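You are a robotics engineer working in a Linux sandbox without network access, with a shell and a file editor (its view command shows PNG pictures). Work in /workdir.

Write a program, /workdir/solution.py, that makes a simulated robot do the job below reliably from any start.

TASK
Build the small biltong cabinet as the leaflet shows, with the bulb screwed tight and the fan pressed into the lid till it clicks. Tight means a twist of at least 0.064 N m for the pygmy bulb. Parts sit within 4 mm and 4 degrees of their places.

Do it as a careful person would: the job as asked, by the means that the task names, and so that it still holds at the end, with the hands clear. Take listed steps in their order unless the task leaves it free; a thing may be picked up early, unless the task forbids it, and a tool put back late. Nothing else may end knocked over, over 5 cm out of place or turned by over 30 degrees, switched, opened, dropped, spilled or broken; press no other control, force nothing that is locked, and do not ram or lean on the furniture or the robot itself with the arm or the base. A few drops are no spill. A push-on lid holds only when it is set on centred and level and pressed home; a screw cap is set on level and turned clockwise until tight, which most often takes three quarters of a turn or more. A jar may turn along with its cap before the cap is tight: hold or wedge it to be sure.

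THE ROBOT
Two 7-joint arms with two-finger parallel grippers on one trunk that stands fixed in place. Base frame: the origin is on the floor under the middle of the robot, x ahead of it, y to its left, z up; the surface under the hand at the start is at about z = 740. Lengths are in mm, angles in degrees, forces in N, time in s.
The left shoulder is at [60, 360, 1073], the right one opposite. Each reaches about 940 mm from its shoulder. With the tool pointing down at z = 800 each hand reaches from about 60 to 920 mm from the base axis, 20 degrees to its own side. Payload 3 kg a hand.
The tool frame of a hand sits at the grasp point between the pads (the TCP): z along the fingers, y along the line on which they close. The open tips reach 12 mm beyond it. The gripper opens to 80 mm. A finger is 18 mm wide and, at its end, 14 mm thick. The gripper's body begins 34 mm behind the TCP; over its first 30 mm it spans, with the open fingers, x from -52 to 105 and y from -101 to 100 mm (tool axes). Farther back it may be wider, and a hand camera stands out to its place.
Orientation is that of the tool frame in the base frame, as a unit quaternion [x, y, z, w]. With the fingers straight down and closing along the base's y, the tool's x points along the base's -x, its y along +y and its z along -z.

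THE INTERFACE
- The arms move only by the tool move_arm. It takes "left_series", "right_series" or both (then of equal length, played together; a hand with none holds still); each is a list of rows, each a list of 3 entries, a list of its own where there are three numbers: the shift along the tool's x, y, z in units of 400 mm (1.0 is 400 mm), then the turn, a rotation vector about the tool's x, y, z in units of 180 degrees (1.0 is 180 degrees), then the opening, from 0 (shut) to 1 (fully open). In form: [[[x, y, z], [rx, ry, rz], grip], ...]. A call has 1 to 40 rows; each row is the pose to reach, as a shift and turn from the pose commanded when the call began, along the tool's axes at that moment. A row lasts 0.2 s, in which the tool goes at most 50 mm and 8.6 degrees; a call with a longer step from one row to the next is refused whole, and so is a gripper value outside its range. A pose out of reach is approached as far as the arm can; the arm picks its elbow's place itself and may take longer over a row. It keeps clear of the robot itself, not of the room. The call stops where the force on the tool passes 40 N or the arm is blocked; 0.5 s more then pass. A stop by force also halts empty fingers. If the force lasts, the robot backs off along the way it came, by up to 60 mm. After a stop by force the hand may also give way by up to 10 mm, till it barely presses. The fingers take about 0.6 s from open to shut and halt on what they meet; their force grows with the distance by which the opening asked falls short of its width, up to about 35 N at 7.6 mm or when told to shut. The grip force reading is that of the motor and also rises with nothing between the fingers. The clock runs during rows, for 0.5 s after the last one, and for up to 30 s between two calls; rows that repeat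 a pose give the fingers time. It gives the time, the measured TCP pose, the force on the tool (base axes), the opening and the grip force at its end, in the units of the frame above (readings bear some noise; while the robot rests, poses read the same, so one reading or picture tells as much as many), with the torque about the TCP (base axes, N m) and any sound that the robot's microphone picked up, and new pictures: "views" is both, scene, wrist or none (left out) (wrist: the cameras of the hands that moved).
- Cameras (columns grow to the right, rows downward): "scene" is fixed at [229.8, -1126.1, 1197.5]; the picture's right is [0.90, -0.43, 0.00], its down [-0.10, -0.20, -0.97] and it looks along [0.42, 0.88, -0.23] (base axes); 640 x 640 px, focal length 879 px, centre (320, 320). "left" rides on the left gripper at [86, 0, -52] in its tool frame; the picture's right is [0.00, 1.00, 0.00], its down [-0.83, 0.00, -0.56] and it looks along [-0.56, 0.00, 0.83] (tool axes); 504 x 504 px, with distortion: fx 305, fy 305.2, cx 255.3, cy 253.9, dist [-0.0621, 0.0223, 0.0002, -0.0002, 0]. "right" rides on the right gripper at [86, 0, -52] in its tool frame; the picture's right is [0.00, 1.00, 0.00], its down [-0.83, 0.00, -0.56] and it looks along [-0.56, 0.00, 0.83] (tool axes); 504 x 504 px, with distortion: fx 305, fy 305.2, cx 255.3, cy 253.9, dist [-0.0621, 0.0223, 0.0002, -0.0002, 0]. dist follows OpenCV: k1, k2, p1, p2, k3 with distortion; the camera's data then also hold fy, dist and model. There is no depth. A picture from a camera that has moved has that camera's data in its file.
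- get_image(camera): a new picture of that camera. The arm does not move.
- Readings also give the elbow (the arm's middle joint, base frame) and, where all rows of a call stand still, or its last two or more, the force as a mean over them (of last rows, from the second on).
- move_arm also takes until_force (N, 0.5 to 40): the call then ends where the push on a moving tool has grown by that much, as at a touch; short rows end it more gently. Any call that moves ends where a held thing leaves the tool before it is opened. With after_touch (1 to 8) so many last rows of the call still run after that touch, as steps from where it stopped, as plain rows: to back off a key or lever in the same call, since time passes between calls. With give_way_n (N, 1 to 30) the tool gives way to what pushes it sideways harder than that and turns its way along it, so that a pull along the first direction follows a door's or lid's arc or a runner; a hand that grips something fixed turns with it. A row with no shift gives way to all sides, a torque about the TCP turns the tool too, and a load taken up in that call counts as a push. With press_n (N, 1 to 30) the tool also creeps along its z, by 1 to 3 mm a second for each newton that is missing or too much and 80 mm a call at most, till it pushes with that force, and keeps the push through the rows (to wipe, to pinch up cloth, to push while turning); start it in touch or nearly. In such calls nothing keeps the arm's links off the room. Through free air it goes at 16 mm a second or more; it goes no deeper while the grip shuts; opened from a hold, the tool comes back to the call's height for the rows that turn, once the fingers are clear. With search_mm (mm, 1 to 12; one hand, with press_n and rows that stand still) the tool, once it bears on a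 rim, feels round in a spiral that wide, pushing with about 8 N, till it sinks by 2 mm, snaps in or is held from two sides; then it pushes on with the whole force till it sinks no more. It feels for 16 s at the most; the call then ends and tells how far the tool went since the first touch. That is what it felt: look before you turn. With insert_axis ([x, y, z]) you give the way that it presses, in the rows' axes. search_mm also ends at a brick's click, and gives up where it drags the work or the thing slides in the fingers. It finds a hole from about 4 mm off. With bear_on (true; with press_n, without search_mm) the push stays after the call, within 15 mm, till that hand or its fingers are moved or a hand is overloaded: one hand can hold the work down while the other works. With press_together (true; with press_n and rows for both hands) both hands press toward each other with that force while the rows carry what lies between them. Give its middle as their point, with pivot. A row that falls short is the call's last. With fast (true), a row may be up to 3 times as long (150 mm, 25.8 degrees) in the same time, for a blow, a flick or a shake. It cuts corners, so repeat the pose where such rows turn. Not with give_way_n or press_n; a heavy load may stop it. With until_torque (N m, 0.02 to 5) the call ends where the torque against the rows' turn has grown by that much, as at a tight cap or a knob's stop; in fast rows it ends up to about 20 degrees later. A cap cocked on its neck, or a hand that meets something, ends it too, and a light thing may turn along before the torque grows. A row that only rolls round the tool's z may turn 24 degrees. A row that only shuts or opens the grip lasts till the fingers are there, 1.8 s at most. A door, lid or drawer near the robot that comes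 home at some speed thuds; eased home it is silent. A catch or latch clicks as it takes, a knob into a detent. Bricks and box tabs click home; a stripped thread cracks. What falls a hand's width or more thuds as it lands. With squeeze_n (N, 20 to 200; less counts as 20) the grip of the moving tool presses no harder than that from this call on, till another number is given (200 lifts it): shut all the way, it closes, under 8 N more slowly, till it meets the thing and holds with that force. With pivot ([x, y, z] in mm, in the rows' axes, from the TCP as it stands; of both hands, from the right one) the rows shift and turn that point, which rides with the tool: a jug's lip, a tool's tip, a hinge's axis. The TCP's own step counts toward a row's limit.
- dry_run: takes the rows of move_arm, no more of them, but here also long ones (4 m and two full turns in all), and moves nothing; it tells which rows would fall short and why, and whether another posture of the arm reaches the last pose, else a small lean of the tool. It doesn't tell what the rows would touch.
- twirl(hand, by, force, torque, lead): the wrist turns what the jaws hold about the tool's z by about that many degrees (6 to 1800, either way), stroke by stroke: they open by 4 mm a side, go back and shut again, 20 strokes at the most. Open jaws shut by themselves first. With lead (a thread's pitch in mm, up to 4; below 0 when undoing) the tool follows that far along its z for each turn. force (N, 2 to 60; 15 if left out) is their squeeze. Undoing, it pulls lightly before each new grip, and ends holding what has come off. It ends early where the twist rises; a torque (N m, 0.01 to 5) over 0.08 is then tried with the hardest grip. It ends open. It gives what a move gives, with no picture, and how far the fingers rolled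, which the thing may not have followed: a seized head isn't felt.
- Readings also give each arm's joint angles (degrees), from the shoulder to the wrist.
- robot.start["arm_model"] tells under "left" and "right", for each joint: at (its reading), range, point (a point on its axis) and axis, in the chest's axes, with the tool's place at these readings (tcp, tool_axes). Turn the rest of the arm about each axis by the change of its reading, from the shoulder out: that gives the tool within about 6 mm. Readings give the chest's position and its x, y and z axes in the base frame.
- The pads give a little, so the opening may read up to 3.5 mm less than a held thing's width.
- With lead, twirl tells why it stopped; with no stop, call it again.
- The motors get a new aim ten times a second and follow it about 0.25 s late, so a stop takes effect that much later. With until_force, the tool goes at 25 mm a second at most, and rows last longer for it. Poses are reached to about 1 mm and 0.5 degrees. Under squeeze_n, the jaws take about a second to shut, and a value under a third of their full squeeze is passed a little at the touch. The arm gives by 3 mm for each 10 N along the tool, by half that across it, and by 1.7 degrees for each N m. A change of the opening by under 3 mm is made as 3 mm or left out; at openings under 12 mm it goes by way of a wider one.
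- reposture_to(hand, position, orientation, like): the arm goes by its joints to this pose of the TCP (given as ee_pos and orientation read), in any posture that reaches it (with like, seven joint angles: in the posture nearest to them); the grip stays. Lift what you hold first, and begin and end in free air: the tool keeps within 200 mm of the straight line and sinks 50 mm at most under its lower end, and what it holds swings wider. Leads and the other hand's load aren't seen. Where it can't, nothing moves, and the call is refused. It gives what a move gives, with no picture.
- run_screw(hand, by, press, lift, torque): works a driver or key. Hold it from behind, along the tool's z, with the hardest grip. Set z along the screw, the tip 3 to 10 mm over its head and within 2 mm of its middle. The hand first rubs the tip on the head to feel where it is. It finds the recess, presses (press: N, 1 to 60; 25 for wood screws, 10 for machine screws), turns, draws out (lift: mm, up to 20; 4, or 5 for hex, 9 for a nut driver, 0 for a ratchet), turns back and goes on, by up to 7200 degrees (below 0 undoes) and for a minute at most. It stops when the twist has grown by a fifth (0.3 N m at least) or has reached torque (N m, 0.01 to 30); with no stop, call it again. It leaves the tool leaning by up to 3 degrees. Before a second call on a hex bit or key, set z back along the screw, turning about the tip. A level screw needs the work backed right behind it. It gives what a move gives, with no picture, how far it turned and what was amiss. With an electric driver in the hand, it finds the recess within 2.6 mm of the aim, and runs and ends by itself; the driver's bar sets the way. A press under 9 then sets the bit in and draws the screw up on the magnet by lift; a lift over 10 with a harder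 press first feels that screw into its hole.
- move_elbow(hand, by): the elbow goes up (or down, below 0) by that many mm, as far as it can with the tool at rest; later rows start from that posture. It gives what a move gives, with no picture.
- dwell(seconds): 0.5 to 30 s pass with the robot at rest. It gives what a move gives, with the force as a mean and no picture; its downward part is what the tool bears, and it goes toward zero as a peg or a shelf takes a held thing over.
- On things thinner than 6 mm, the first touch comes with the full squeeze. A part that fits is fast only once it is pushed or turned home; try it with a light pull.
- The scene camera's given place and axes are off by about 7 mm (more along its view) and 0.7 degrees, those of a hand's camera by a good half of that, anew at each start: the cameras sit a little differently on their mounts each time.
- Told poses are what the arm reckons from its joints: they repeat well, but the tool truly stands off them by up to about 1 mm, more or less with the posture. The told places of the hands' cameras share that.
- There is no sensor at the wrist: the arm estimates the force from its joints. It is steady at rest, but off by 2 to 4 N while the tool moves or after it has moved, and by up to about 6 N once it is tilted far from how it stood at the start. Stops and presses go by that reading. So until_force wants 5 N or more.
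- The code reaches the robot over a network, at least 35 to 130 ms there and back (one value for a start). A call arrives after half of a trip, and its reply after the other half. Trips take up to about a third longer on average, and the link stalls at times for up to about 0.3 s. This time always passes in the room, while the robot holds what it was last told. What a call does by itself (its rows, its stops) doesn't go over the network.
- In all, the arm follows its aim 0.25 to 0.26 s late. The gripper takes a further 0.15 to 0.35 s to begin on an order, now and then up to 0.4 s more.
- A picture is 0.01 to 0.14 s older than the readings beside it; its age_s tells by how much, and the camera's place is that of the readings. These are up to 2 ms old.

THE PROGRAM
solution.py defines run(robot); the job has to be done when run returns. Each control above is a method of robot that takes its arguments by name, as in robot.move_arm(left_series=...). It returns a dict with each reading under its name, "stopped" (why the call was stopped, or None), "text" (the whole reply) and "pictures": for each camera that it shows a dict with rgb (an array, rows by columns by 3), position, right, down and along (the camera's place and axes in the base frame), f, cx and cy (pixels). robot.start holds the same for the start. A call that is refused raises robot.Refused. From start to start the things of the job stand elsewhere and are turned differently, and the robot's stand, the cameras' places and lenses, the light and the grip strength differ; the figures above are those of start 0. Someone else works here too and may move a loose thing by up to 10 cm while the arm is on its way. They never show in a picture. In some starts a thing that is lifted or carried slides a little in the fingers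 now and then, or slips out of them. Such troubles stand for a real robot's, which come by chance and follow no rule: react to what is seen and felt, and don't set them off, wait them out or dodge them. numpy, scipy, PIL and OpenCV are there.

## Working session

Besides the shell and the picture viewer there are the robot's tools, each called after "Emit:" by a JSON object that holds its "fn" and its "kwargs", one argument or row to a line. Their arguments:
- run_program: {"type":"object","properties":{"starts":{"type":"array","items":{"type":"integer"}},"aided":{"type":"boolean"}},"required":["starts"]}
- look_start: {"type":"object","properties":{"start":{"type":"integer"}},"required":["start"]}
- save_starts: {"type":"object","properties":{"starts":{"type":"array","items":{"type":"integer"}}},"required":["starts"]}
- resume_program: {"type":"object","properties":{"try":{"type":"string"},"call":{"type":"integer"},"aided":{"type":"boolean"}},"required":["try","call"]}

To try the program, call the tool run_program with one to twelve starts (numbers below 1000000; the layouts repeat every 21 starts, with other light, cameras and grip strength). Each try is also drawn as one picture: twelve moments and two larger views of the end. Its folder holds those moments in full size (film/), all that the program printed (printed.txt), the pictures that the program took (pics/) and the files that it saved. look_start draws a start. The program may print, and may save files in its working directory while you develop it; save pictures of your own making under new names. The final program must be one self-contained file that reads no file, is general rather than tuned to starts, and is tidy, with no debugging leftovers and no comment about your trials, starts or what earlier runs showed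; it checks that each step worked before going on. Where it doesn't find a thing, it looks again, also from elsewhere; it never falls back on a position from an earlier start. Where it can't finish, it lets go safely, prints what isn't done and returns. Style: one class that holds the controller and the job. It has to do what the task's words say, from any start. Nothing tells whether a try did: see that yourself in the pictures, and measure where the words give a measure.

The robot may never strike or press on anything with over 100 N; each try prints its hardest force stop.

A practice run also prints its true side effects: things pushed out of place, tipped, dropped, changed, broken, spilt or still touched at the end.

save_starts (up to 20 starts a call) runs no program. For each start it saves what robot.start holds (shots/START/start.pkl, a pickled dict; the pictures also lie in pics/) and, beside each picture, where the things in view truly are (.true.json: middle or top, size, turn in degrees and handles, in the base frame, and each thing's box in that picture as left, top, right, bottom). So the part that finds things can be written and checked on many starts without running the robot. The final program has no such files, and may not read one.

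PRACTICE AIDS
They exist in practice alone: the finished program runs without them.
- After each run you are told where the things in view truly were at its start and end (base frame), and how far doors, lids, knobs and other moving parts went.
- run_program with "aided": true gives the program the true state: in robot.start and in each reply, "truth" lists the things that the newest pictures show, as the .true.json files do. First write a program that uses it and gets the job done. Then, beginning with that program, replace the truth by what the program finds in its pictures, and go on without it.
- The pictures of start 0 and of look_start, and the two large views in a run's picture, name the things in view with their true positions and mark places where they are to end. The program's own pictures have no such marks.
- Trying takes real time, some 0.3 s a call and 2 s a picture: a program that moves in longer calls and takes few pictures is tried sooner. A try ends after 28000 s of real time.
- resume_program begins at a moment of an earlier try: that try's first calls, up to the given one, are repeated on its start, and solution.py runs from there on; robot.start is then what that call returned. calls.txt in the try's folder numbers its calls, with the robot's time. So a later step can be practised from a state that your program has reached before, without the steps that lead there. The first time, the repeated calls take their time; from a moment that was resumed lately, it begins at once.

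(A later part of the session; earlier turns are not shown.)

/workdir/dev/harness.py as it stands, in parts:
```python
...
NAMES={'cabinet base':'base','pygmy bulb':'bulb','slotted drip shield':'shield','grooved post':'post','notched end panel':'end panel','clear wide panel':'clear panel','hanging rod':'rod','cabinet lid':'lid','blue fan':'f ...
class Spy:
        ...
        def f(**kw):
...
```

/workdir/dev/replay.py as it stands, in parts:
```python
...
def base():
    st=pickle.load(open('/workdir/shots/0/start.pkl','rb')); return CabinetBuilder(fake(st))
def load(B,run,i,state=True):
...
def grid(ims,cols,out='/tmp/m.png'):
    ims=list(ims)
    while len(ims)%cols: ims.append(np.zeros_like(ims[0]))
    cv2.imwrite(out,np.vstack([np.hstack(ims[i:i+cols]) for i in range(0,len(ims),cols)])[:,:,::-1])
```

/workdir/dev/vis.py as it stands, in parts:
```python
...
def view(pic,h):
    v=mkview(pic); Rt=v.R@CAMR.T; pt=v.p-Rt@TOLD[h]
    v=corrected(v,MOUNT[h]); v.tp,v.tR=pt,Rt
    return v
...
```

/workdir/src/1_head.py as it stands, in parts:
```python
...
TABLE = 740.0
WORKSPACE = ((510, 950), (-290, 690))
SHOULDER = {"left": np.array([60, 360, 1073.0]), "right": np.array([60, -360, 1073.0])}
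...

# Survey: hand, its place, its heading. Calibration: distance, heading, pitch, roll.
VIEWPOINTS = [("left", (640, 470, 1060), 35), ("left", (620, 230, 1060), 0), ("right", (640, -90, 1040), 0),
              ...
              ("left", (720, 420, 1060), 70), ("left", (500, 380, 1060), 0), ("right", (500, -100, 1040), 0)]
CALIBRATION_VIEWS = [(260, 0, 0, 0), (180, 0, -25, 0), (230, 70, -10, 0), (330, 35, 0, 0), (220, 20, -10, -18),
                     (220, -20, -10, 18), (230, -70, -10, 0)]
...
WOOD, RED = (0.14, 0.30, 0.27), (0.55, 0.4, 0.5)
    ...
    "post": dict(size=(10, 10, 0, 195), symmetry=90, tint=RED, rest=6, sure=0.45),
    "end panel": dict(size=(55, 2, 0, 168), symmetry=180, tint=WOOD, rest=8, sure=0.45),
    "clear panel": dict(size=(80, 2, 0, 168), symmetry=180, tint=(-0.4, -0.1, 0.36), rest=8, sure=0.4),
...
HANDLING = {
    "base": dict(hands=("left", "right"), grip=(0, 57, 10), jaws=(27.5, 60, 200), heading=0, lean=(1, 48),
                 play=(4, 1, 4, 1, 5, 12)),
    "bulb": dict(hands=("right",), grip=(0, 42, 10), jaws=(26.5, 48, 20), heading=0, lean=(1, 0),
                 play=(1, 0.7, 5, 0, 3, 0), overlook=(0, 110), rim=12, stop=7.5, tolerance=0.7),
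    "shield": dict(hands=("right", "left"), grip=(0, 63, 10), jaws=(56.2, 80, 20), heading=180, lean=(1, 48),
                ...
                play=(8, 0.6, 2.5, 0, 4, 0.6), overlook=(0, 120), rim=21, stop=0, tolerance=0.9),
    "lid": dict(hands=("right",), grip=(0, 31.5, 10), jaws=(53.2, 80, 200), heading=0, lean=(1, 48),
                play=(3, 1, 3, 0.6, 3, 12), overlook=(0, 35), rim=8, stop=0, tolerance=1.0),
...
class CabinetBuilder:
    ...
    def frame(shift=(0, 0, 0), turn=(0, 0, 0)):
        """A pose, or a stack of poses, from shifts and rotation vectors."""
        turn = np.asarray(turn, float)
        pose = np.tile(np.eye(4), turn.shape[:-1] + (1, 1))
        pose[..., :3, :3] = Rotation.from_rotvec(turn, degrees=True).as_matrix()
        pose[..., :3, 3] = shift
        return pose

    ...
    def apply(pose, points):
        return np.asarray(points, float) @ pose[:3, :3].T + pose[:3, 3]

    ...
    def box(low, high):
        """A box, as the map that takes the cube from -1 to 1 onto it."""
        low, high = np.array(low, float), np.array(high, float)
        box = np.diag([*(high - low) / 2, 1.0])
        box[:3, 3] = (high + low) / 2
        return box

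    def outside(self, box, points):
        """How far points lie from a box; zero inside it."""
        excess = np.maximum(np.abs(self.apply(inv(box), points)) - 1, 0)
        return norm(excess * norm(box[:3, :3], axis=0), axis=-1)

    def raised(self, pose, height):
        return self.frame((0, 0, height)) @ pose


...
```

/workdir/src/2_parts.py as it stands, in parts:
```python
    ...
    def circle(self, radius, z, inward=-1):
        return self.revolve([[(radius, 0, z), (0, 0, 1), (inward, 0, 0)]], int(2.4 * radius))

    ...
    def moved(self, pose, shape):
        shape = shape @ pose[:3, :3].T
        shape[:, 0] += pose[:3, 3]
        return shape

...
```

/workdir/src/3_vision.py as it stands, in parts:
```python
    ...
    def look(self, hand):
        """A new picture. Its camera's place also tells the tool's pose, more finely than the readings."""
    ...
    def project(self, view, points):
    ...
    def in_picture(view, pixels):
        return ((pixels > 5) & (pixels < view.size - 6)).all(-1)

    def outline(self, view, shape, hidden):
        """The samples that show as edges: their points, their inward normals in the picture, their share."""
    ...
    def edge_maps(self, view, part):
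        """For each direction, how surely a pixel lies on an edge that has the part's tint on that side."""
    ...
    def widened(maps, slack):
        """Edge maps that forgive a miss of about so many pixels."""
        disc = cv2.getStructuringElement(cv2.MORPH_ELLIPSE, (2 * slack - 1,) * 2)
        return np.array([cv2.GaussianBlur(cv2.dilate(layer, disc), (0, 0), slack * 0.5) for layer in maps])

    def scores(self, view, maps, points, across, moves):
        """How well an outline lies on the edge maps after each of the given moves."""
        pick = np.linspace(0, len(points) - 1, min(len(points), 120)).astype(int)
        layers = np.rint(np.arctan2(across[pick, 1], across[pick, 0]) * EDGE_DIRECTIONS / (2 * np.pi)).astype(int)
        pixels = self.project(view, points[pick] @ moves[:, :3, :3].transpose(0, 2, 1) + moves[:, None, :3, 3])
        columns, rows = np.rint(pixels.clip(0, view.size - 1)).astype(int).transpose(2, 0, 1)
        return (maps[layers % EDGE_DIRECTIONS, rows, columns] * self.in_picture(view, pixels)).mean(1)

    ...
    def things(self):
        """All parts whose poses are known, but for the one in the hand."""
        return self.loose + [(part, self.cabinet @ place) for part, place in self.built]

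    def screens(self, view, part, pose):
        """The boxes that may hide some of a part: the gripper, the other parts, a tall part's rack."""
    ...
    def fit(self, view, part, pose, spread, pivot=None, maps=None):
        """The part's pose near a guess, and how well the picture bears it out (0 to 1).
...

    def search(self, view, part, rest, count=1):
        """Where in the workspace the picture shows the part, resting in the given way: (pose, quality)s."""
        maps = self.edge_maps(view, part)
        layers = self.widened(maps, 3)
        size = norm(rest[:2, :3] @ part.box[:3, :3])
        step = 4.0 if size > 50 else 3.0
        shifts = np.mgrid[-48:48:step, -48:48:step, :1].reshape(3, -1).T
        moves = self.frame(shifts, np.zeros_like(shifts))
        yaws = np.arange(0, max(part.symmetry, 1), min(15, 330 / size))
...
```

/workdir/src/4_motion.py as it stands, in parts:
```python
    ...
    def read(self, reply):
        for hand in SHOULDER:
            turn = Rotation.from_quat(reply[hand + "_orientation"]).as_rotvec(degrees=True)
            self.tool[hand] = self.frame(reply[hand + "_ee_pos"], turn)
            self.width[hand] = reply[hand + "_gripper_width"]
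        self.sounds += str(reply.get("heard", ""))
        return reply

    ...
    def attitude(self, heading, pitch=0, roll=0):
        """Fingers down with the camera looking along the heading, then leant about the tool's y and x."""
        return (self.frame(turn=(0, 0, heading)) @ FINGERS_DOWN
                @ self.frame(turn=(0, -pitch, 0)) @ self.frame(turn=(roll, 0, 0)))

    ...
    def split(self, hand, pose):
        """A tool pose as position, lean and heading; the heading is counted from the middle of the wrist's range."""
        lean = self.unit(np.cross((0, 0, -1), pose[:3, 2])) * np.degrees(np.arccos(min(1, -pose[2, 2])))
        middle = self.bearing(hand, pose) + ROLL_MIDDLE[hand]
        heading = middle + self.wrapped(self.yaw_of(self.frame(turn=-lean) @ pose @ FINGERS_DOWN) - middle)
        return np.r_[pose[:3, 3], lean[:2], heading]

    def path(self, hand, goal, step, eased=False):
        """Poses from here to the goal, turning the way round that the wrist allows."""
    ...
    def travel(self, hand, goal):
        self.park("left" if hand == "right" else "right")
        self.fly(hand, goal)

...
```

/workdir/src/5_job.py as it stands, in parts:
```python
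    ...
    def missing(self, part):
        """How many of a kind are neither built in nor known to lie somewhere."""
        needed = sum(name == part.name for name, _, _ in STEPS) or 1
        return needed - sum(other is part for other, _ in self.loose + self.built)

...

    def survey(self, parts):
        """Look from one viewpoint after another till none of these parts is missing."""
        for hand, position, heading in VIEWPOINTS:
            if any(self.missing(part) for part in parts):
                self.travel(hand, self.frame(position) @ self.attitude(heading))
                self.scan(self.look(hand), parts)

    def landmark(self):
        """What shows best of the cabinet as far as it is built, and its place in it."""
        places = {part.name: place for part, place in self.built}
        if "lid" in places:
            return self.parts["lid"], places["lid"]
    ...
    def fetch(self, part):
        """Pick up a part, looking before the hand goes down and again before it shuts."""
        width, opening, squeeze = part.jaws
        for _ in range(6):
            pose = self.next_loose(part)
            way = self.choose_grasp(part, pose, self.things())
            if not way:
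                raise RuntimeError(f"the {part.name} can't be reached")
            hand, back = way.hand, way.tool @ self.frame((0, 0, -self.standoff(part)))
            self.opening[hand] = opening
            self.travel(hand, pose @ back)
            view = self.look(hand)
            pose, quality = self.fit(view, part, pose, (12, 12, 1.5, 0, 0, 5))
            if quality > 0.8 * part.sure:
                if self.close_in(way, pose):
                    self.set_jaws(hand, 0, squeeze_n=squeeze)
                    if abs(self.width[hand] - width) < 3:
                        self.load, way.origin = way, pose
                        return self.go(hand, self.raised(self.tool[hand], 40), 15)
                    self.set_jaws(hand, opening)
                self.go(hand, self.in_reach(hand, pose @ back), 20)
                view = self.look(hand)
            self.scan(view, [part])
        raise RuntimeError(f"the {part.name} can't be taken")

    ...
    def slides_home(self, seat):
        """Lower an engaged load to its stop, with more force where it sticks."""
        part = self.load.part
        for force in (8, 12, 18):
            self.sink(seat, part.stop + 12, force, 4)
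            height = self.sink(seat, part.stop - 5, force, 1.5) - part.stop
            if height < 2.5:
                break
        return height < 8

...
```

View /tmp/m.png

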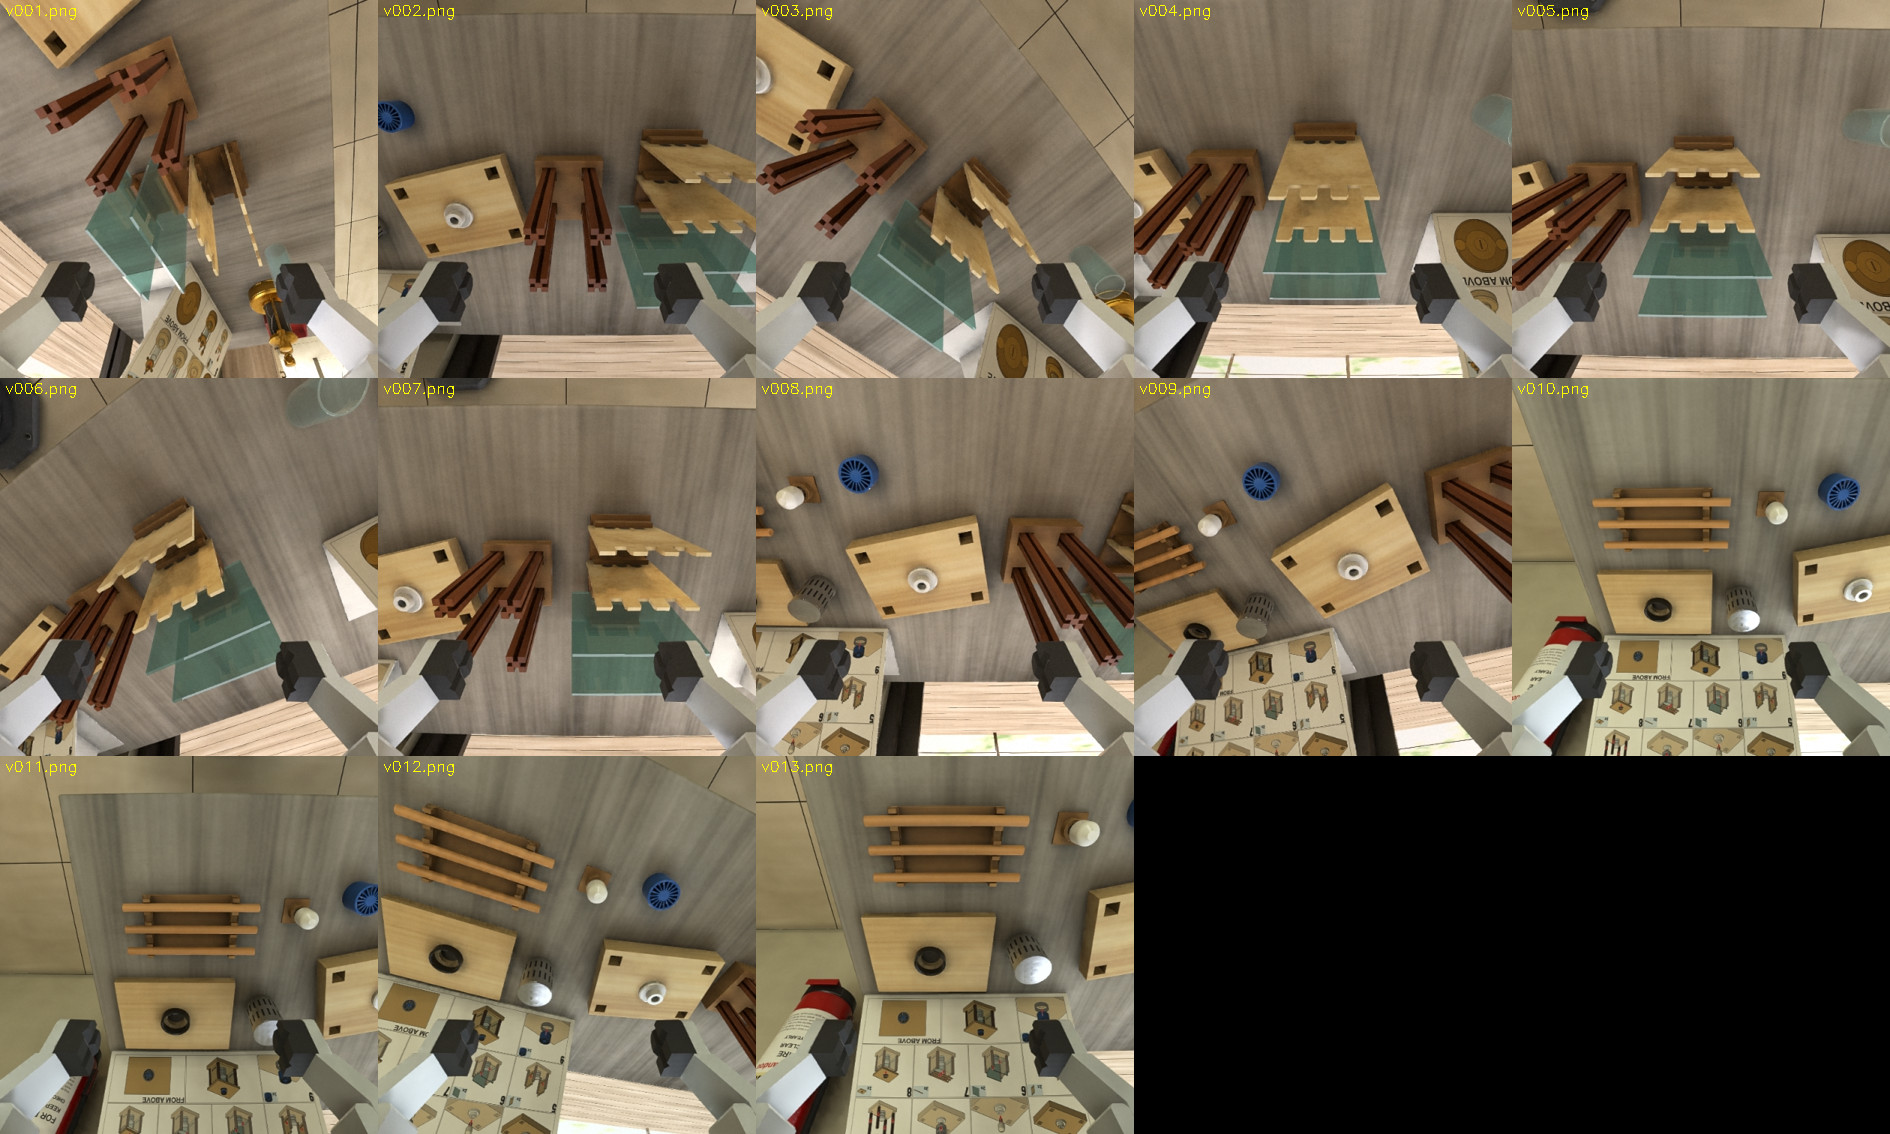

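```bash
cd /workdir/dev; cat > t9.py <<'E'
from replay import *
B=base()
ZC={'base':28.5,'lid':16,'shield':38.5}
for run in sys.argv[1].split(','):
  for i in map(int,sys.argv[2].split(',')):
    v=load(B,'022_start'+run,i,False); out=[]
    T=pickle.load(open(f'/workdir/runs/022_start{run}/v001.pkl','rb'))['truth']
    for n in sys.argv[3].split(','):
        p=B.parts[n]; tr=[t for t in T if NAMES.get(t['name'])==n]; t0=time.time()
        F=B.search(v,p,B.frame((0,0,TABLE+p.rest)),len(tr)); o=[]
        for P,q in F:
            if q<0.3: continue
            d=min((P[:2,3]-t['centre'][:2] for t in tr),key=np.linalg.norm)
            o.append('*%.2f'%q if np.linalg.norm(d)<12 else '%.2f(%.0f,%.0f)'%(q,*P[:2,3]))
        out.append(f'{n}: '+' '.join(o))
    print(run,i,' | '.join(out),flush=True)
E
export OMP_NUM_THREADS=1 OPENBLAS_NUM_THREADS=1
(python3 t9.py 1,7,9,12 1,2,3,5,7 "post,end panel,clear panel" > /tmp/a.txt &
python3 t9.py 1,7,9,12 8,9,10,12,13 "base,lid,rod,fan,shield,bulb" > /tmp/b.txt; wait); cat /tmp/a.txt /tmp/b.txt
```

```text
1 1 post: *0.74 *0.69 *0.65 *0.45 0.37(786,354) | end panel: 0.52(691,578) *0.39 | clear panel: *0.53 *0.51 0.31(936,618)
1 2 post: *0.70 *0.57 *0.54 *0.53 | end panel: *0.50 *0.44 *0.32 | clear panel: *0.65 *0.56 0.45(889,514) 0.41(882,638) 0.37(950,514)
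1 3 post: *0.73 *0.66 *0.52 0.33(792,427) *0.31 | end panel: *0.45 | clear panel: *0.68 *0.67 0.39(891,498)
1 5 post: *0.72 0.61(826,333) *0.48 | end panel: *0.61 *0.51 | clear panel: *0.75 *0.68
1 7 post: *0.74 *0.69 *0.56 | end panel: *0.56 *0.48 0.38(740,530) | clear panel: *0.86 *0.77 0.43(954,495) 0.39(895,469) 0.33(893,493)
7 1 post: *0.75 *0.73 *0.66 *0.42 | end panel: 0.54(692,571) *0.44 | clear panel: *0.58 *0.56 0.46(938,522) 0.36(887,613) 0.31(841,548)
7 2 post: *0.73 *0.57 *0.57 *0.56 | end panel: *0.50 *0.46 | clear panel: *0.65 *0.54 0.46(887,513) 0.38(877,521) 0.34(945,509)
7 3 post: *0.77 *0.74 0.63(823,339) *0.59 | end panel: *0.45 0.31(792,340) | clear panel: *0.69 *0.67 0.41(860,696) 0.36(891,489)
7 5 post: *0.72 *0.69 0.33(788,360) | end panel: *0.43 | clear panel: *0.68 *0.64 0.31(878,430)
7 7 post: *0.79 *0.70 *0.55 | end panel: *0.51 *0.42 | clear panel: *0.87 *0.80 0.38(896,545) 0.36(889,487) 0.31(889,468)
9 1 post: *0.69 *0.67 *0.64 *0.54 | end panel: 0.51(689,569) | clear panel: *0.47 *0.46
9 2 post: *0.70 *0.57 *0.52 *0.45 | end panel: *0.48 *0.46 | clear panel: *0.58 *0.55 0.38(871,522) 0.33(936,512)
9 3 post: *0.72 *0.66 *0.40 *0.38 | end panel: *0.44 | clear panel: *0.60 *0.60 0.56(851,694) 0.33(828,548)
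9 5 post: 0.67(823,336) *0.65 0.63(840,310) | end panel: *0.54 *0.53 0.40(738,313) | clear panel: *0.72 *0.63
9 7 post: *0.74 *0.60 *0.45 | end panel: *0.52 *0.48 | clear panel: *0.83 *0.74 0.40(891,480) 0.34(886,470) 0.31(884,493)
12 1 post: *0.70 *0.70 *0.65 *0.42 *0.38 | end panel: 0.47(694,569) *0.43 | clear panel: *0.54 *0.48
12 2 post: *0.77 *0.59 *0.57 *0.52 | end panel: *0.45 *0.44 0.37(676,546) 0.34(716,538) | clear panel: *0.57 0.34(876,517) 0.32(936,505)
12 3 post: *0.78 *0.69 *0.42 | end panel: *0.46 0.34(720,548) 0.32(797,345) | clear panel: *0.65 *0.56 0.36(887,491)
12 5 post: *0.75 0.72(832,320) *0.60 | end panel: *0.54 *0.52 0.30(761,336) | clear panel: *0.66 *0.60
12 7 post: *0.83 *0.65 *0.48 | end panel: *0.51 *0.46 0.31(724,550) | clear panel: *0.71 0.67(945,478) *0.56 0.31(886,468)
1 8 base: *0.83 0.35(867,-101) 0.31(726,39) | lid: 0.36(753,211) | rod: 0.66(699,498) 0.47(881,548) 0.45(813,497) 0.41(884,501) | fan: *0.85 | shield: *0.66 0.44(727,209) 0.33(839,143) 0.32(679,39) | bulb: *0.87 0.41(749,208)
1 9 base: *0.85 | lid: 0.34(751,205) | rod: *0.86 0.69(686,429) 0.53(637,-107) | fan: *0.88 | shield: *0.63 0.43(945,44) 0.40(845,138) 0.36(819,-96) | bulb: *0.88 0.41(748,207) 0.30(869,140)
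1 10 base: *0.66 0.36(595,-139) 0.35(837,-140) | lid: *0.78 0.48(764,219) | rod: *0.78 *0.69 *0.66 0.63(741,199) 0.35(596,174) | fan: *0.70 | shield: 0.59(817,-137) 0.32(935,7) | bulb: *0.79 0.35(878,97) 0.32(852,84) 0.32(846,-153)
1 12 base: *0.79 0.36(835,-146) 0.35(631,-133) 0.32(628,225) | lid: *0.81 0.43(752,220) | rod: *0.74 *0.73 0.63(736,-204) 0.38(677,-180) 0.35(718,-150) | fan: *0.75 | shield: *0.95 0.58(818,-133) 0.50(737,185) 0.38(934,10) | bulb: *0.86 0.52(747,211) 0.48(845,-152) 0.31(878,99)
1 13 base: 0.41(632,-133) 0.36(840,-142) | lid: *0.79 | rod: *0.81 *0.80 *0.72 | fan: *0.74 | shield: *0.96 0.50(941,32) 0.49(824,-144) | bulb: *0.80 0.59(841,-147)
7 8 base: *0.75 | lid: 0.41(819,187) 0.33(983,29) 0.31(725,507) | rod: 0.73(790,536) 0.68(888,397) 0.54(797,492) 0.50(874,494) 0.49(814,406) 0.47(739,506) | fan: *0.81 | shield: *0.85 0.42(808,28) 0.42(786,191) 0.31(927,95) | bulb: *0.86 0.57(980,40) 0.43(809,185) 0.32(835,4)
7 9 base: *0.77 0.31(761,-153) | lid: 0.38(816,190) | rod: *0.87 0.81(681,456) 0.69(767,435) 0.64(880,406) 0.55(801,422) | fan: *0.84 | shield: *0.75 0.45(787,189) 0.41(941,45) | bulb: *0.87 0.58(804,188) 0.30(962,51)
7 10 base: 0.53(792,174) 0.52(853,-183) 0.40(590,-135) 0.30(758,-130) | lid: *0.83 0.40(819,195) | rod: *0.78 *0.77 *0.72 0.44(678,-152) 0.31(734,177) | fan: *0.83 | shield: *0.94 0.60(834,-168) 0.43(787,163) | bulb: *0.79 0.49(893,-27) 0.46(811,188)
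7 12 base: *0.60 0.46(866,-170) 0.37(627,-134) | lid: *0.84 0.44(822,195) | rod: *0.82 *0.76 0.64(733,370) 0.56(732,-209) 0.37(714,-155) | fan: *0.78 | shield: *0.88 0.53(837,-163) 0.48(796,163) 0.43(928,-122) | bulb: *0.86 0.48(812,188) 0.44(866,-183) 0.33(834,-25)
7 13 base: *0.48 0.44(860,-186) 0.41(627,-136) 0.37(680,-241) | lid: *0.78 | rod: *0.81 *0.80 *0.78 0.37(701,167) | fan:  | shield: *0.97 0.51(843,-175) 0.46(938,28) | bulb: *0.79 0.39(863,-181) 0.39(966,26) 0.38(826,-42)
9 8 base: *0.84 0.33(547,168) | lid: 0.47(738,174) 0.31(721,505) | rod: 0.71(770,521) 0.56(794,490) 0.48(885,398) 0.46(814,414) 0.44(869,495) 0.43(737,505) | fan: *0.74 | shield: *0.68 0.45(832,32) 0.43(953,110) 0.40(714,179) | bulb: *0.86 0.55(742,169) 0.36(869,-7)
9 9 base: *0.85 0.37(790,-138) | lid: 0.46(737,177) | rod: *0.88 0.77(678,451) 0.66(635,-106) 0.48(877,406) 0.45(809,410) 0.31(590,-84) | fan: *0.72 | shield: *0.73 0.45(835,28) 0.45(956,110) | bulb: *0.88 0.60(742,171) 0.32(868,-7) 0.31(980,120)
9 10 base: *0.80 0.43(586,-129) 0.37(839,-191) | lid: *0.85 0.44(738,183) | rod: *0.84 *0.75 *0.71 0.53(659,19) 0.53(673,-149) | fan: *0.80 | shield: *0.84 0.49(721,147) 0.45(938,62) 0.44(821,-187) | bulb: *0.84 0.57(731,172) 0.38(919,-26) 0.33(855,-9)
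9 12 base: *0.78 0.50(840,-203) 0.41(621,-131) 0.36(743,342) | lid: *0.83 0.45(736,180) | rod: *0.81 *0.81 *0.73 0.41(585,137) 0.38(730,369) | fan: *0.82 | shield: *0.83 0.50(822,-182) 0.44(722,146) | bulb: *0.85 0.60(731,171) 0.50(850,-205) 0.43(845,-13)
9 13 base: *0.84 0.45(668,-240) 0.42(623,-136) 0.34(844,-208) | lid: *0.85 0.33(676,-238) | rod: *0.83 *0.79 *0.78 0.64(725,122) 0.40(679,-108) 0.35(719,154) | fan: *0.81 | shield: *0.97 0.47(831,-194) 0.32(919,-263) | bulb: *0.81 0.41(848,-202) 0.38(846,-31) 0.30(858,-10)
12 8 base: *0.86 0.33(559,177) | lid: 0.48(751,183) 0.31(724,498) | rod: 0.65(888,388) 0.58(886,406) 0.53(814,403) 0.52(875,486) 0.49(795,488) | fan: *0.84 | shield: *0.82 0.38(847,127) 0.35(725,189) | bulb: *0.88 0.40(933,77) 0.35(753,179)
12 9 base: *0.88 0.36(787,-132) | lid: 0.50(749,184) 0.34(891,-86) | rod: *0.85 0.57(808,410) 0.50(874,407) 0.49(882,396) | fan: *0.86 | shield: *0.82 0.40(851,126) 0.33(724,184) | bulb: *0.89 0.45(748,181) 0.39(952,151)
12 10 base: *0.79 0.45(589,-131) 0.38(846,-177) | lid: *0.83 0.48(749,195) | rod: *0.82 *0.76 *0.73 0.51(699,18) 0.44(711,-149) | fan: *0.75 | shield: 0.61(820,-173) 0.32(950,11) | bulb: *0.85 0.59(853,-178) 0.33(860,85)
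12 12 base: *0.80 0.40(625,-132) 0.33(758,-131) 0.32(763,-239) | lid: *0.81 0.46(748,192) | rod: *0.81 0.72(729,371) 0.59(731,-200) 0.58(695,-207) 0.51(678,19) 0.50(677,-150) | fan: *0.82 | shield: *0.91 0.60(823,-169) 0.53(733,160) 0.36(872,59) | bulb: *0.86 0.57(743,184) 0.32(880,85)
12 13 base: 0.84(718,160) 0.43(626,-133) 0.35(844,-191) | lid: *0.83 | rod: *0.84 *0.83 *0.80 0.43(734,172) 0.38(711,-149) | fan: *0.83 | shield: *0.93 0.58(829,-179) | bulb: *0.84 0.56(846,-185) 0.34(933,-154)
```

```bash
cd /workdir; python3 - <<'E'
import re
def sub(f,a,b):
    s=open(f).read(); assert s.count(a)==1,(f,a,s.count(a)); open(f,'w').write(s.replace(a,b))
f='src/3_vision.py'
s=open(f).read(); i=s.index('    def search(self')
s=s[:i]+'''    def prominence(self, view, part, pose):
        """One if the picture has the part's top and most of its outline in plain sight, else less."""
        share = self.outline(view, self.moved(pose, part.shape), self.screens(view, part, pose))[2]
        return min(1, share / 0.5) * self.in_picture(view, self.project(view, self.apply(pose, (0, 0, part.top))))

    def search(self, view, part, rest, count=1):
        """Where in the workspace the picture shows the part, resting in the given way: (pose, quality)s."""
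        maps = self.edge_maps(view, part)
        layers = self.widened(maps, 3)
        size = norm(rest[:2, :3] @ part.box[:3, :3])
        step = 4.0 if size > 50 else 3.0
        shifts = np.mgrid[-48:48:step, -48:48:step, :1].reshape(3, -1).T
        moves = self.frame(shifts, np.zeros_like(shifts))
        yaws = np.arange(0, max(part.symmetry, 1), min(15, 330 / size))
        hidden = self.screens(view, part, rest)[::-1][:part.top > 100] + view.gripper
        guesses = []
        for tile in np.mgrid[slice(*WORKSPACE[0], 96), slice(*WORKSPACE[1], 96), :1].reshape(3, -1).T + (40, 40, 0):
            seen = self.in_picture(view, self.project(view, tile + shifts + self.apply(rest, (0, 0, part.top))))
            away = min(norm(tile[:2] - SHOULDER[hand][:2]) for hand in getattr(part, "hands", SHOULDER))
            if seen.mean() < 0.2 or norm(tile[:2] - view.camera[:2, 3]) > 400 or away > 930:
                continue
            for yaw in yaws:
                pose = self.frame(tile, (0, 0, yaw)) @ rest
                points, across, share = self.outline(view, self.moved(pose, part.shape), hidden)
                if share < 0.3:
                    continue
                few = slice(None, None, len(points) // 12 + 1)
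                likely = moves[np.argsort(-self.scores(view, layers, points[few], across[few], moves) * seen)[:40]]
                merit = self.scores(view, layers, points, across, likely) * min(1, share / 0.6)
                guesses += [(merit[k], likely[k] @ pose) for k in np.argsort(-merit)[:6] if merit[k] > 0.25]
        found = []
        for _, pose in sorted(guesses, key=lambda guess: -guess[0]):
            if len(found) < 3 * count + 1 and all(norm((pose - other)[:3, 3]) > 8 + size / 5 for other, _ in found):
                pose, quality = self.fit(view, part, pose, (8, 8, 5, 0, 0, 300 / size), self.frame(pose[:3, 3]), maps)
                found.append((self.raised(pose, rest[2, 3] - pose[2, 3]), quality * self.prominence(view, part, pose)))
        return sorted(found, key=lambda hit: -hit[1])
'''
open(f,'w').write(s)
E
cd dev; export OMP_NUM_THREADS=1 OPENBLAS_NUM_THREADS=1; time (python3 t9.py 1,7,9,12 2,5,7,13 "post,end panel,clear panel" > /tmp/a.txt &
python3 t9.py 1,7,9,12 2,9,12,13 "base,lid,rod,fan,shield,bulb" > /tmp/b.txt; wait); cat /tmp/a.txt /tmp/b.txt | sed -E 's/ 0\.3[0-9]\([-0-9,]*\)//g'; python3 - <<'E'
import pickle
for i in (1,8,10,12,13):
  d=pickle.load(open(f'/workdir/runs/022_start12/v{i:03d}.pkl','rb'))
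  print([t['centre'] for t in d['truth'] if 'base' in t['name']])
E
```

```text
1 2 post: *0.69 *0.57 *0.55 *0.54 *0.53 *0.52 *0.50 0.43(751,421) | end panel: *0.49 *0.44 0.41(804,531) | clear panel: *0.61 *0.56 0.45(889,514) 0.43(843,553)
1 5 post: *0.71 *0.55 *0.49 *0.49 *0.48 0.42(755,409) | end panel: *0.59 *0.51 | clear panel: *0.75 *0.72 0.49(878,583)
1 7 post: *0.73 *0.69 *0.55 | end panel: *0.54 *0.52 | clear panel: *0.72 *0.68 0.45(955,467) 0.43(954,495) 0.40(902,549)
1 13 post: | end panel: | clear panel: 
7 2 post: *0.74 *0.57 *0.57 *0.56 *0.56 *0.55 *0.47 *0.46 | end panel: *0.47 *0.46 | clear panel: *0.62 *0.55 0.46(887,513)
7 5 post: *0.72 *0.71 *0.57 0.47(754,404) | end panel: *0.56 *0.52 | clear panel: *0.76 *0.75 0.54(813,590) 0.51(870,579)
7 7 post: *0.80 *0.71 *0.52 | end panel: *0.45 | clear panel: *0.74 *0.68 0.46(950,465) 0.41(949,493)
7 13 post: | end panel:  | clear panel: 
9 2 post: *0.71 *0.58 *0.56 *0.52 *0.52 *0.47 *0.44 | end panel: *0.48 *0.46 | clear panel: *0.58 0.40(912,502)
9 5 post: *0.67 *0.54 *0.44 0.44(794,363) | end panel: *0.54 *0.52 | clear panel: *0.72 *0.63 0.54(809,576) 0.45(867,582)
9 7 post: *0.76 *0.62 *0.62 *0.61 *0.56 | end panel: *0.51 *0.47 | clear panel: *0.75 *0.60
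9 13 post: | end panel: | clear panel: 
12 2 post: *0.77 *0.61 *0.60 *0.58 *0.53 *0.46 | end panel: 0.44(688,543) *0.44 | clear panel: *0.55 *0.51 0.46(938,502)
12 5 post: *0.76 *0.68 *0.49 *0.45 | end panel: *0.56 *0.55 | clear panel: *0.76 *0.69 0.54(808,573) 0.48(868,576)
12 7 post: *0.83 *0.68 *0.68 *0.51 *0.42 | end panel: *0.51 *0.46 | clear panel: *0.67 *0.59
12 13 post: | end panel: 0.62(645,-152) | clear panel: 
1 2 base: *0.86 | lid: 0.49(750,205) | rod: 0.52(790,200) 0.45(728,240) | fan:  | shield: 0.46(848,166) 0.42(734,225) | bulb: 0.54(752,203)
1 9 base: *0.85 | lid: | rod: *0.92 0.65(734,-111) 0.54(637,-107) 0.51(664,-73) 0.46(762,31) | fan: *0.88 | shield: *0.63 | bulb: *0.88 0.43(862,118) 0.42(748,207)
1 12 base: *0.78 0.57(852,-145) | lid: *0.83 0.43(751,219) | rod: *0.78 *0.78 *0.70 0.67(736,-196) 0.61(671,-179) 0.60(700,-201) 0.60(664,-212) 0.50(763,106) | fan: *0.76 | shield: 0.56(817,-133) 0.50(738,186) | bulb: *0.86 0.50(747,214) 0.48(844,-151)
1 13 base: 0.55(852,-146) 0.43(634,-131) 0.40(632,-164) | lid: *0.81 | rod: *0.86 *0.82 *0.74 | fan: *0.74 | shield: 0.49(825,-145) | bulb: *0.80 0.59(841,-147)
7 2 base: *0.81 | lid: 0.43(815,181) | rod: 0.62(855,119) 0.50(717,266) 0.40(673,182) | fan: *0.84 | shield: 0.53(790,199) | bulb: 0.40(808,179)
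7 9 base: *0.77 | lid: | rod: *0.87 0.70(726,-131) 0.68(748,-65) 0.62(690,-105) 0.57(727,-103) 0.46(644,-112) *0.42 | fan: *0.84 | shield: *0.74 0.44(787,188) | bulb: *0.88
7 12 base: *0.60 0.54(870,-173) | lid: *0.83 | rod: *0.82 *0.75 *0.67 0.66(661,-198) 0.65(661,-222) 0.65(696,-199) 0.58(732,-204) | fan: *0.78 | shield: *0.88 0.53(835,-162) 0.48(796,163) 0.43(927,-121) | bulb: *0.86 0.48(810,186) 0.44(837,-15)
7 13 base: 0.45(626,-137) 0.44(625,-168) 0.43(861,-186) 0.40(825,-163) | lid: *0.78 | rod: *0.81 *0.80 *0.78 0.49(750,-187) | fan:  | shield: *0.97 0.51(843,-175) | bulb: *0.79
9 2 base: *0.84 0.40(709,149) | lid: 0.49(738,168) | rod: 0.52(794,231) 0.49(730,266) | fan:  | shield: 0.47(728,194) | bulb: 0.65(732,179) 0.65(732,178) 0.60(739,167) 0.53(741,170)
9 9 base: *0.85 | lid: 0.52(736,175) | rod: *0.89 0.66(635,-105) 0.63(754,-57) 0.58(734,-110) | fan: *0.73 | shield: *0.73 0.45(955,110) 0.45(835,28) | bulb: *0.88 0.59(742,171)
9 12 base: *0.79 0.50(841,-203) 0.41(622,-131) | lid: *0.84 0.46(736,179) | rod: *0.82 *0.80 *0.74 0.56(691,-210) 0.55(726,-206) 0.44(721,-179) | fan: *0.82 | shield: *0.82 0.49(821,-182) 0.45(722,147) | bulb: *0.85 0.58(730,170) 0.50(850,-205) 0.44(846,-13)
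9 13 base: 0.47(621,-134) 0.45(622,-164) 0.40(849,-207) 0.40(826,-182) | lid: *0.86 | rod: *0.82 *0.80 *0.78 0.45(689,-107) 0.40(661,-108) | fan: *0.81 | shield: *0.97 0.47(831,-194) | bulb: *0.81 0.42(858,-17) 0.42(848,-202)
12 2 base: *0.88 0.45(720,154) | lid: 0.50(748,175) | rod: 0.54(739,240) | fan:  | shield: 0.54(857,151) 0.40(738,201) | bulb: 0.65(749,176)
12 9 base: *0.88 0.45(719,156) | lid: 0.53(748,183) | rod: *0.86 0.60(751,-83) 0.55(664,352) 0.53(742,-58) 0.44(767,15) 0.41(646,-109) | fan: *0.87 | shield: *0.82 | bulb: *0.89 0.44(747,181)
12 12 base: *0.80 0.40(624,-133) | lid: *0.82 0.46(748,193) | rod: *0.80 *0.80 *0.75 0.67(660,-196) 0.65(695,-201) 0.63(660,-216) 0.61(731,-198) 0.51(678,19) | fan: *0.83 | shield: 0.58(821,-168) 0.52(734,161) 0.45(946,-161) | bulb: *0.86 0.56(742,184)
12 13 base: 0.48(628,-131) 0.43(626,-163) | lid: *0.83 | rod: *0.85 *0.83 *0.79 0.46(662,-111) | fan: *0.82 *0.82 | shield: 0.60(829,-180) | bulb: *0.84 0.56(845,-185)
[[745.0, 184.0, 768.0]]
[[745.0, 184.0, 768.0]]
[[745.0, 184.0, 768.0]]
[[745.0, 184.0, 768.0]]
[[745.0, 184.0, 768.0]]
real	1m56.589s
user	2m49.274s
sys	0m2.925s
```

```bash
cd /workdir; python3 - <<'E'
def sub(f,a,b):
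    s=open(f).read(); assert s.count(a)==1,(f,a,s.count(a)); open(f,'w').write(s.replace(a,b))
f='src/3_vision.py'
sub(f,'> 400 or away','> 440 or away')
sub(f,'(8, 8, 5, 0, 0, 300 / size)','(8, 8, 2, 0, 0, 300 / size)')
sub(f,'found.append((self.raised(pose, rest[2, 3] - pose[2, 3]), quality','found.append((pose, quality')
E
cat >> dev/replay.py <<'E'
def drawq(B,v,part,pose,size=600,txt=''):
    P,a,_=B.outline(v,B.moved(pose,part.shape),B.screens(v,part,pose)); U=B.project(v,P)
    L=B.widened(B.edge_maps(v,part),1); k=np.rint(np.arctan2(a[:,1],a[:,0])*16/2/np.pi).astype(int)%16
    q=L[k,np.rint(U[:,1]).astype(int),np.rint(U[:,0]).astype(int)]
    c=(U.min(0)+U.max(0))/2 if len(U) else np.array([252,252.]); r=min(252,np.ptp(U,axis=0).max()/2+20) if len(U) else 252; z=size/(2*r)
    im=cv2.warpAffine(v.rgb.astype(np.uint8),np.array([[z,0,size/2-z*c[0]],[0,z,size/2-z*c[1]]]),(size,size),flags=cv2.INTER_CUBIC)
    for p,s in zip((U-c)*z+size/2,q): cv2.circle(im,(int(p[0]*16),int(p[1]*16)),24,(int(255*(1-s)),int(255*s),0 if s>0.3 else 255),-1,cv2.LINE_AA,4)
    cv2.putText(im,txt+' %.2f'%q.mean(),(4,14),0,0.45,(255,255,0),1); return im
E
cd dev; cat > t10.py <<'E'
from replay import *
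B=base(); ims=[]
for run,i,n,k in (('12',5,'end panel',0),('12',5,'end panel',1),('12',2,'post',2)):
    v=load(B,'022_start'+run,i,False); p=B.parts[n]
    F=B.search(v,p,B.frame((0,0,TABLE+p.rest)),2); ims.append(drawq(B,v,p,F[k][0])); print(F[k][0][:3,3])
grid(ims,3)
E
python3 t10.py
```

```text
[690.61 552.06 745.17]
[750.19 551.72 745.38]
[791.72 352.43 745.98]
```

View /tmp/m.png

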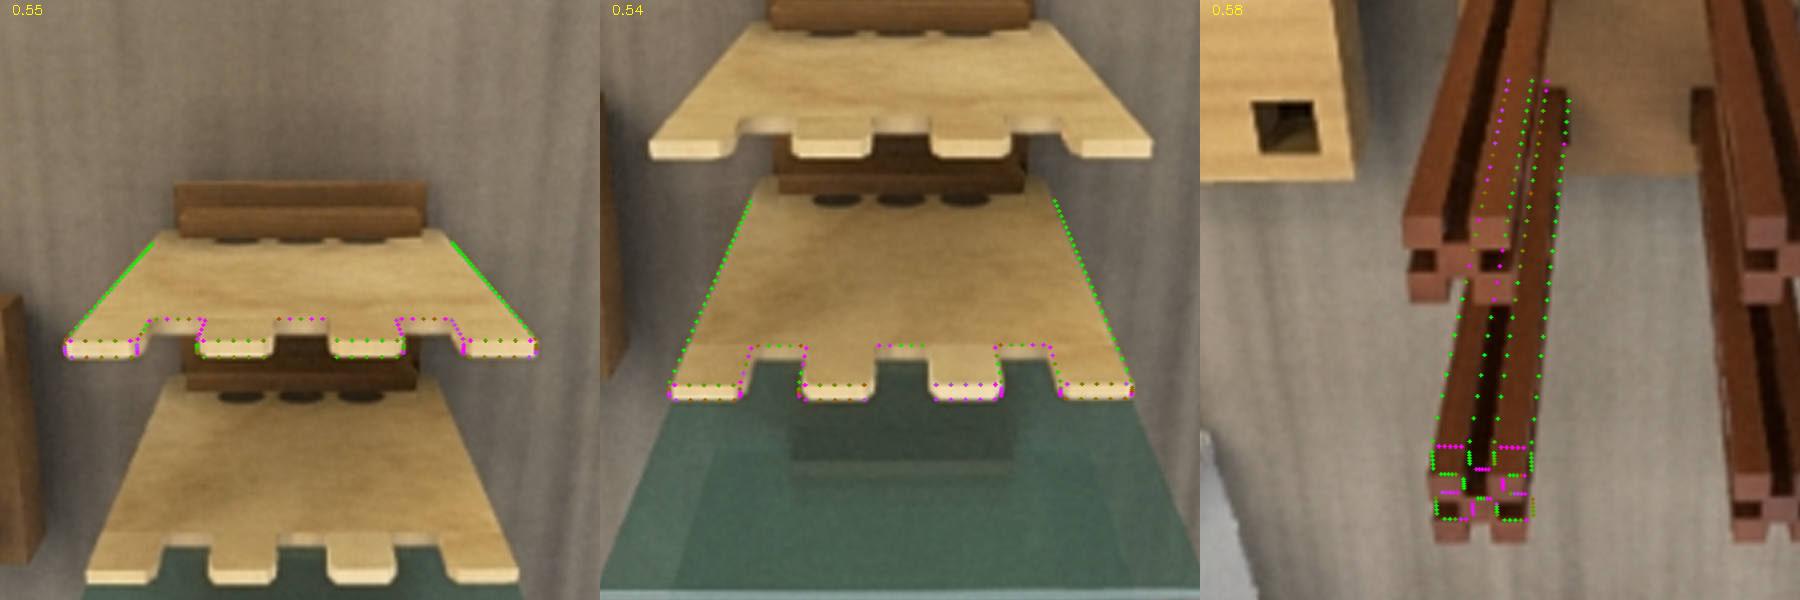

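```bash
cd /workdir; cat > dev/ed.py <<'E'
import glob
def sub(a,b):
    hits=[f for f in sorted(glob.glob('/workdir/src/*.py')) if a in open(f).read()]
    assert len(hits)==1,(a,hits); s=open(hits[0]).read(); assert s.count(a)==1,(a,s.count(a)); open(hits[0],'w').write(s.replace(a,b))
def method(name,new):
    """replace a whole method by new text ('' deletes it)"""
    import re
    for f in sorted(glob.glob('/workdir/src/*.py')):
        s=open(f).read(); m=re.search(r'(    @staticmethod\n)?    def %s\(.*?(?=\n\n    [@d#]|\n\n\n|\n*\Z)'%name,s,re.S)
        if m:
            open(f,'w').write(s[:m.start()]+new.strip('\n')+s[m.end():] if new else s[:m.start()]+s[m.end()+2:]); return
    raise KeyError(name)
E
cat > /tmp/p.py <<'E'
import sys; sys.path.insert(0,'/workdir/dev')
from ed import *
s=open('/workdir/src/1_head.py').read(); i=s.index('# Survey: hand'); j=s.index('CALIBRATION_VIEWS =')
sub(s[i:j],'''# Sweeps of the survey: hand, its place, its heading and pitch. Calibration: distance, heading, pitch, roll.
SWEEPS = [[("left", (700, 550, 1060), 0, -15), ("left", (680, 380, 1060), 0, -10), ("left", (680, 190, 1040), -20, 0),
           ("right", (660, -30, 1025), 20, 0), ("right", (720, -150, 1025), 0, 0)],
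          [("left", (720, 420, 1060), 70, 0), ("left", (640, 470, 1060), 30, 0), ("left", (720, 150, 1040), -45, 0),
           ("right", (700, 30, 1050), 45, 0), ("right", (640, -120, 1040), -20, 0)],
          [("left", (520, 480, 1060), 0, 0), ("left", (500, 250, 1060), 0, 0), ("right", (500, -100, 1040), 0, 0)]]
''')
method('scan','''
    def scan(self, views, parts):
        """Note the missing parts that the pictures show where nothing else is known to be, the surest first."""
        hits = [(quality - part.sure, view, part, pose) for view in views for part in parts if self.missing(part)
                for pose, quality in self.search(view, part, self.frame((0, 0, TABLE + part.rest)), self.missing(part))]
        for margin, view, part, pose in sorted(hits, key=lambda hit: -hit[0]):
            if margin > -0.15 and self.missing(part) and self.is_vacant(part, pose):
                pose, quality = self.fit(view, part, pose, (12, 12, 1, 0, 0, 2))
                if quality * self.prominence(view, part, pose) > part.sure and self.is_vacant(part, pose):
                    self.loose.append((part, pose))

    def is_vacant(self, part, pose):
        bulk = self.apply(pose, part.bulk)
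        return all(np.mean(self.outside(at @ other.box, bulk) < 6) < 0.1 for other, at in self.things())
''')
method('survey','''
    def survey(self, parts):
        """Sweep over the table, from other sides each time, till none of these parts is missing."""
        for sweep in SWEEPS:
            if any(self.missing(part) for part in parts):
                views = []
                for hand, position, heading, pitch in sweep:
                    self.travel(hand, self.frame(position) @ self.attitude(heading, pitch))
                    views.append(self.look(hand))
                self.scan(views, parts)
''')
sub('self.scan(view, [part])','self.scan([view], [part])')
sub('jaws=(53.2, 80, 200), heading=0','jaws=(53.2, 80, 200), heading=180')
sub('if height < 2.5:\n','if height < 3.5:\n')
sub('tint=WOOD, rest=8, sure=0.45','tint=WOOD, rest=8, sure=0.43')
E
python3 /tmp/p.py; cd dev; cat > t11.py <<'E'
from replay import *
for run in sys.argv[1:]:
    B=base(); V=[load(B,'022_start'+run,i,False) for i in (5,2,9,12,13)]; t0=time.time()
    T=pickle.load(open(f'/workdir/runs/022_start{run}/v001.pkl','rb'))['truth']
    B.scan(V,[p for p in B.parts.values() if p.name in HANDLING]); o=[]
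    for p,P in B.loose:
        d=min((P[:2,3]-t['centre'][:2] for t in T if NAMES.get(t['name'])==p.name),key=np.linalg.norm); o.append(f'{p.name}({d[0]:.0f},{d[1]:.0f})')
    print(run,len(o),'%.0fs'%(time.time()-t0),*o,flush=True)
E
export OMP_NUM_THREADS=1 OPENBLAS_NUM_THREADS=1; python3 t11.py 1 7 & python3 t11.py 9 12; wait
```

```text
1 16 58s fan(5,-3) clear panel(5,0) shield(7,2) bulb(3,-1) clear panel(5,-0) base(4,1) post(5,-2) post(6,-0) lid(4,-0) rod(4,-10) end panel(4,0) rod(4,-2) rod(4,-2) post(1,-1) post(6,-3) end panel(4,0)
9 16 58s shield(-3,-1) bulb(1,0) clear panel(0,1) fan(-4,-1) base(-1,-0) post(-0,1) lid(-4,-0) clear panel(-0,2) post(1,-0) rod(4,-8) rod(-3,1) rod(-3,-0) end panel(-1,0) end panel(-0,-1) post(0,4) post(-10,-1)
12 16 59s fan(-1,-2) clear panel(1,-3) bulb(-1,-2) base(-0,-4) post(-1,-2) shield(-2,2) post(-1,-1) clear panel(1,-4) lid(-1,0) rod(-2,-3) rod(-1,-1) post(-10,-1) rod(-2,-1) end panel(1,-3) end panel(0,-3) post(-10,-5)
7 16 59s clear panel(-2,-3) clear panel(-2,-3) shield(-1,-3) fan(-5,-1) bulb(-4,-2) post(-1,-4) post(-1,-6) base(-3,-3) lid(2,-3) rod(-4,-7) end panel(-2,-3) post(-6,-3) rod(1,-3) post(-6,-4) rod(0,-4) end panel(-2,-3)
```

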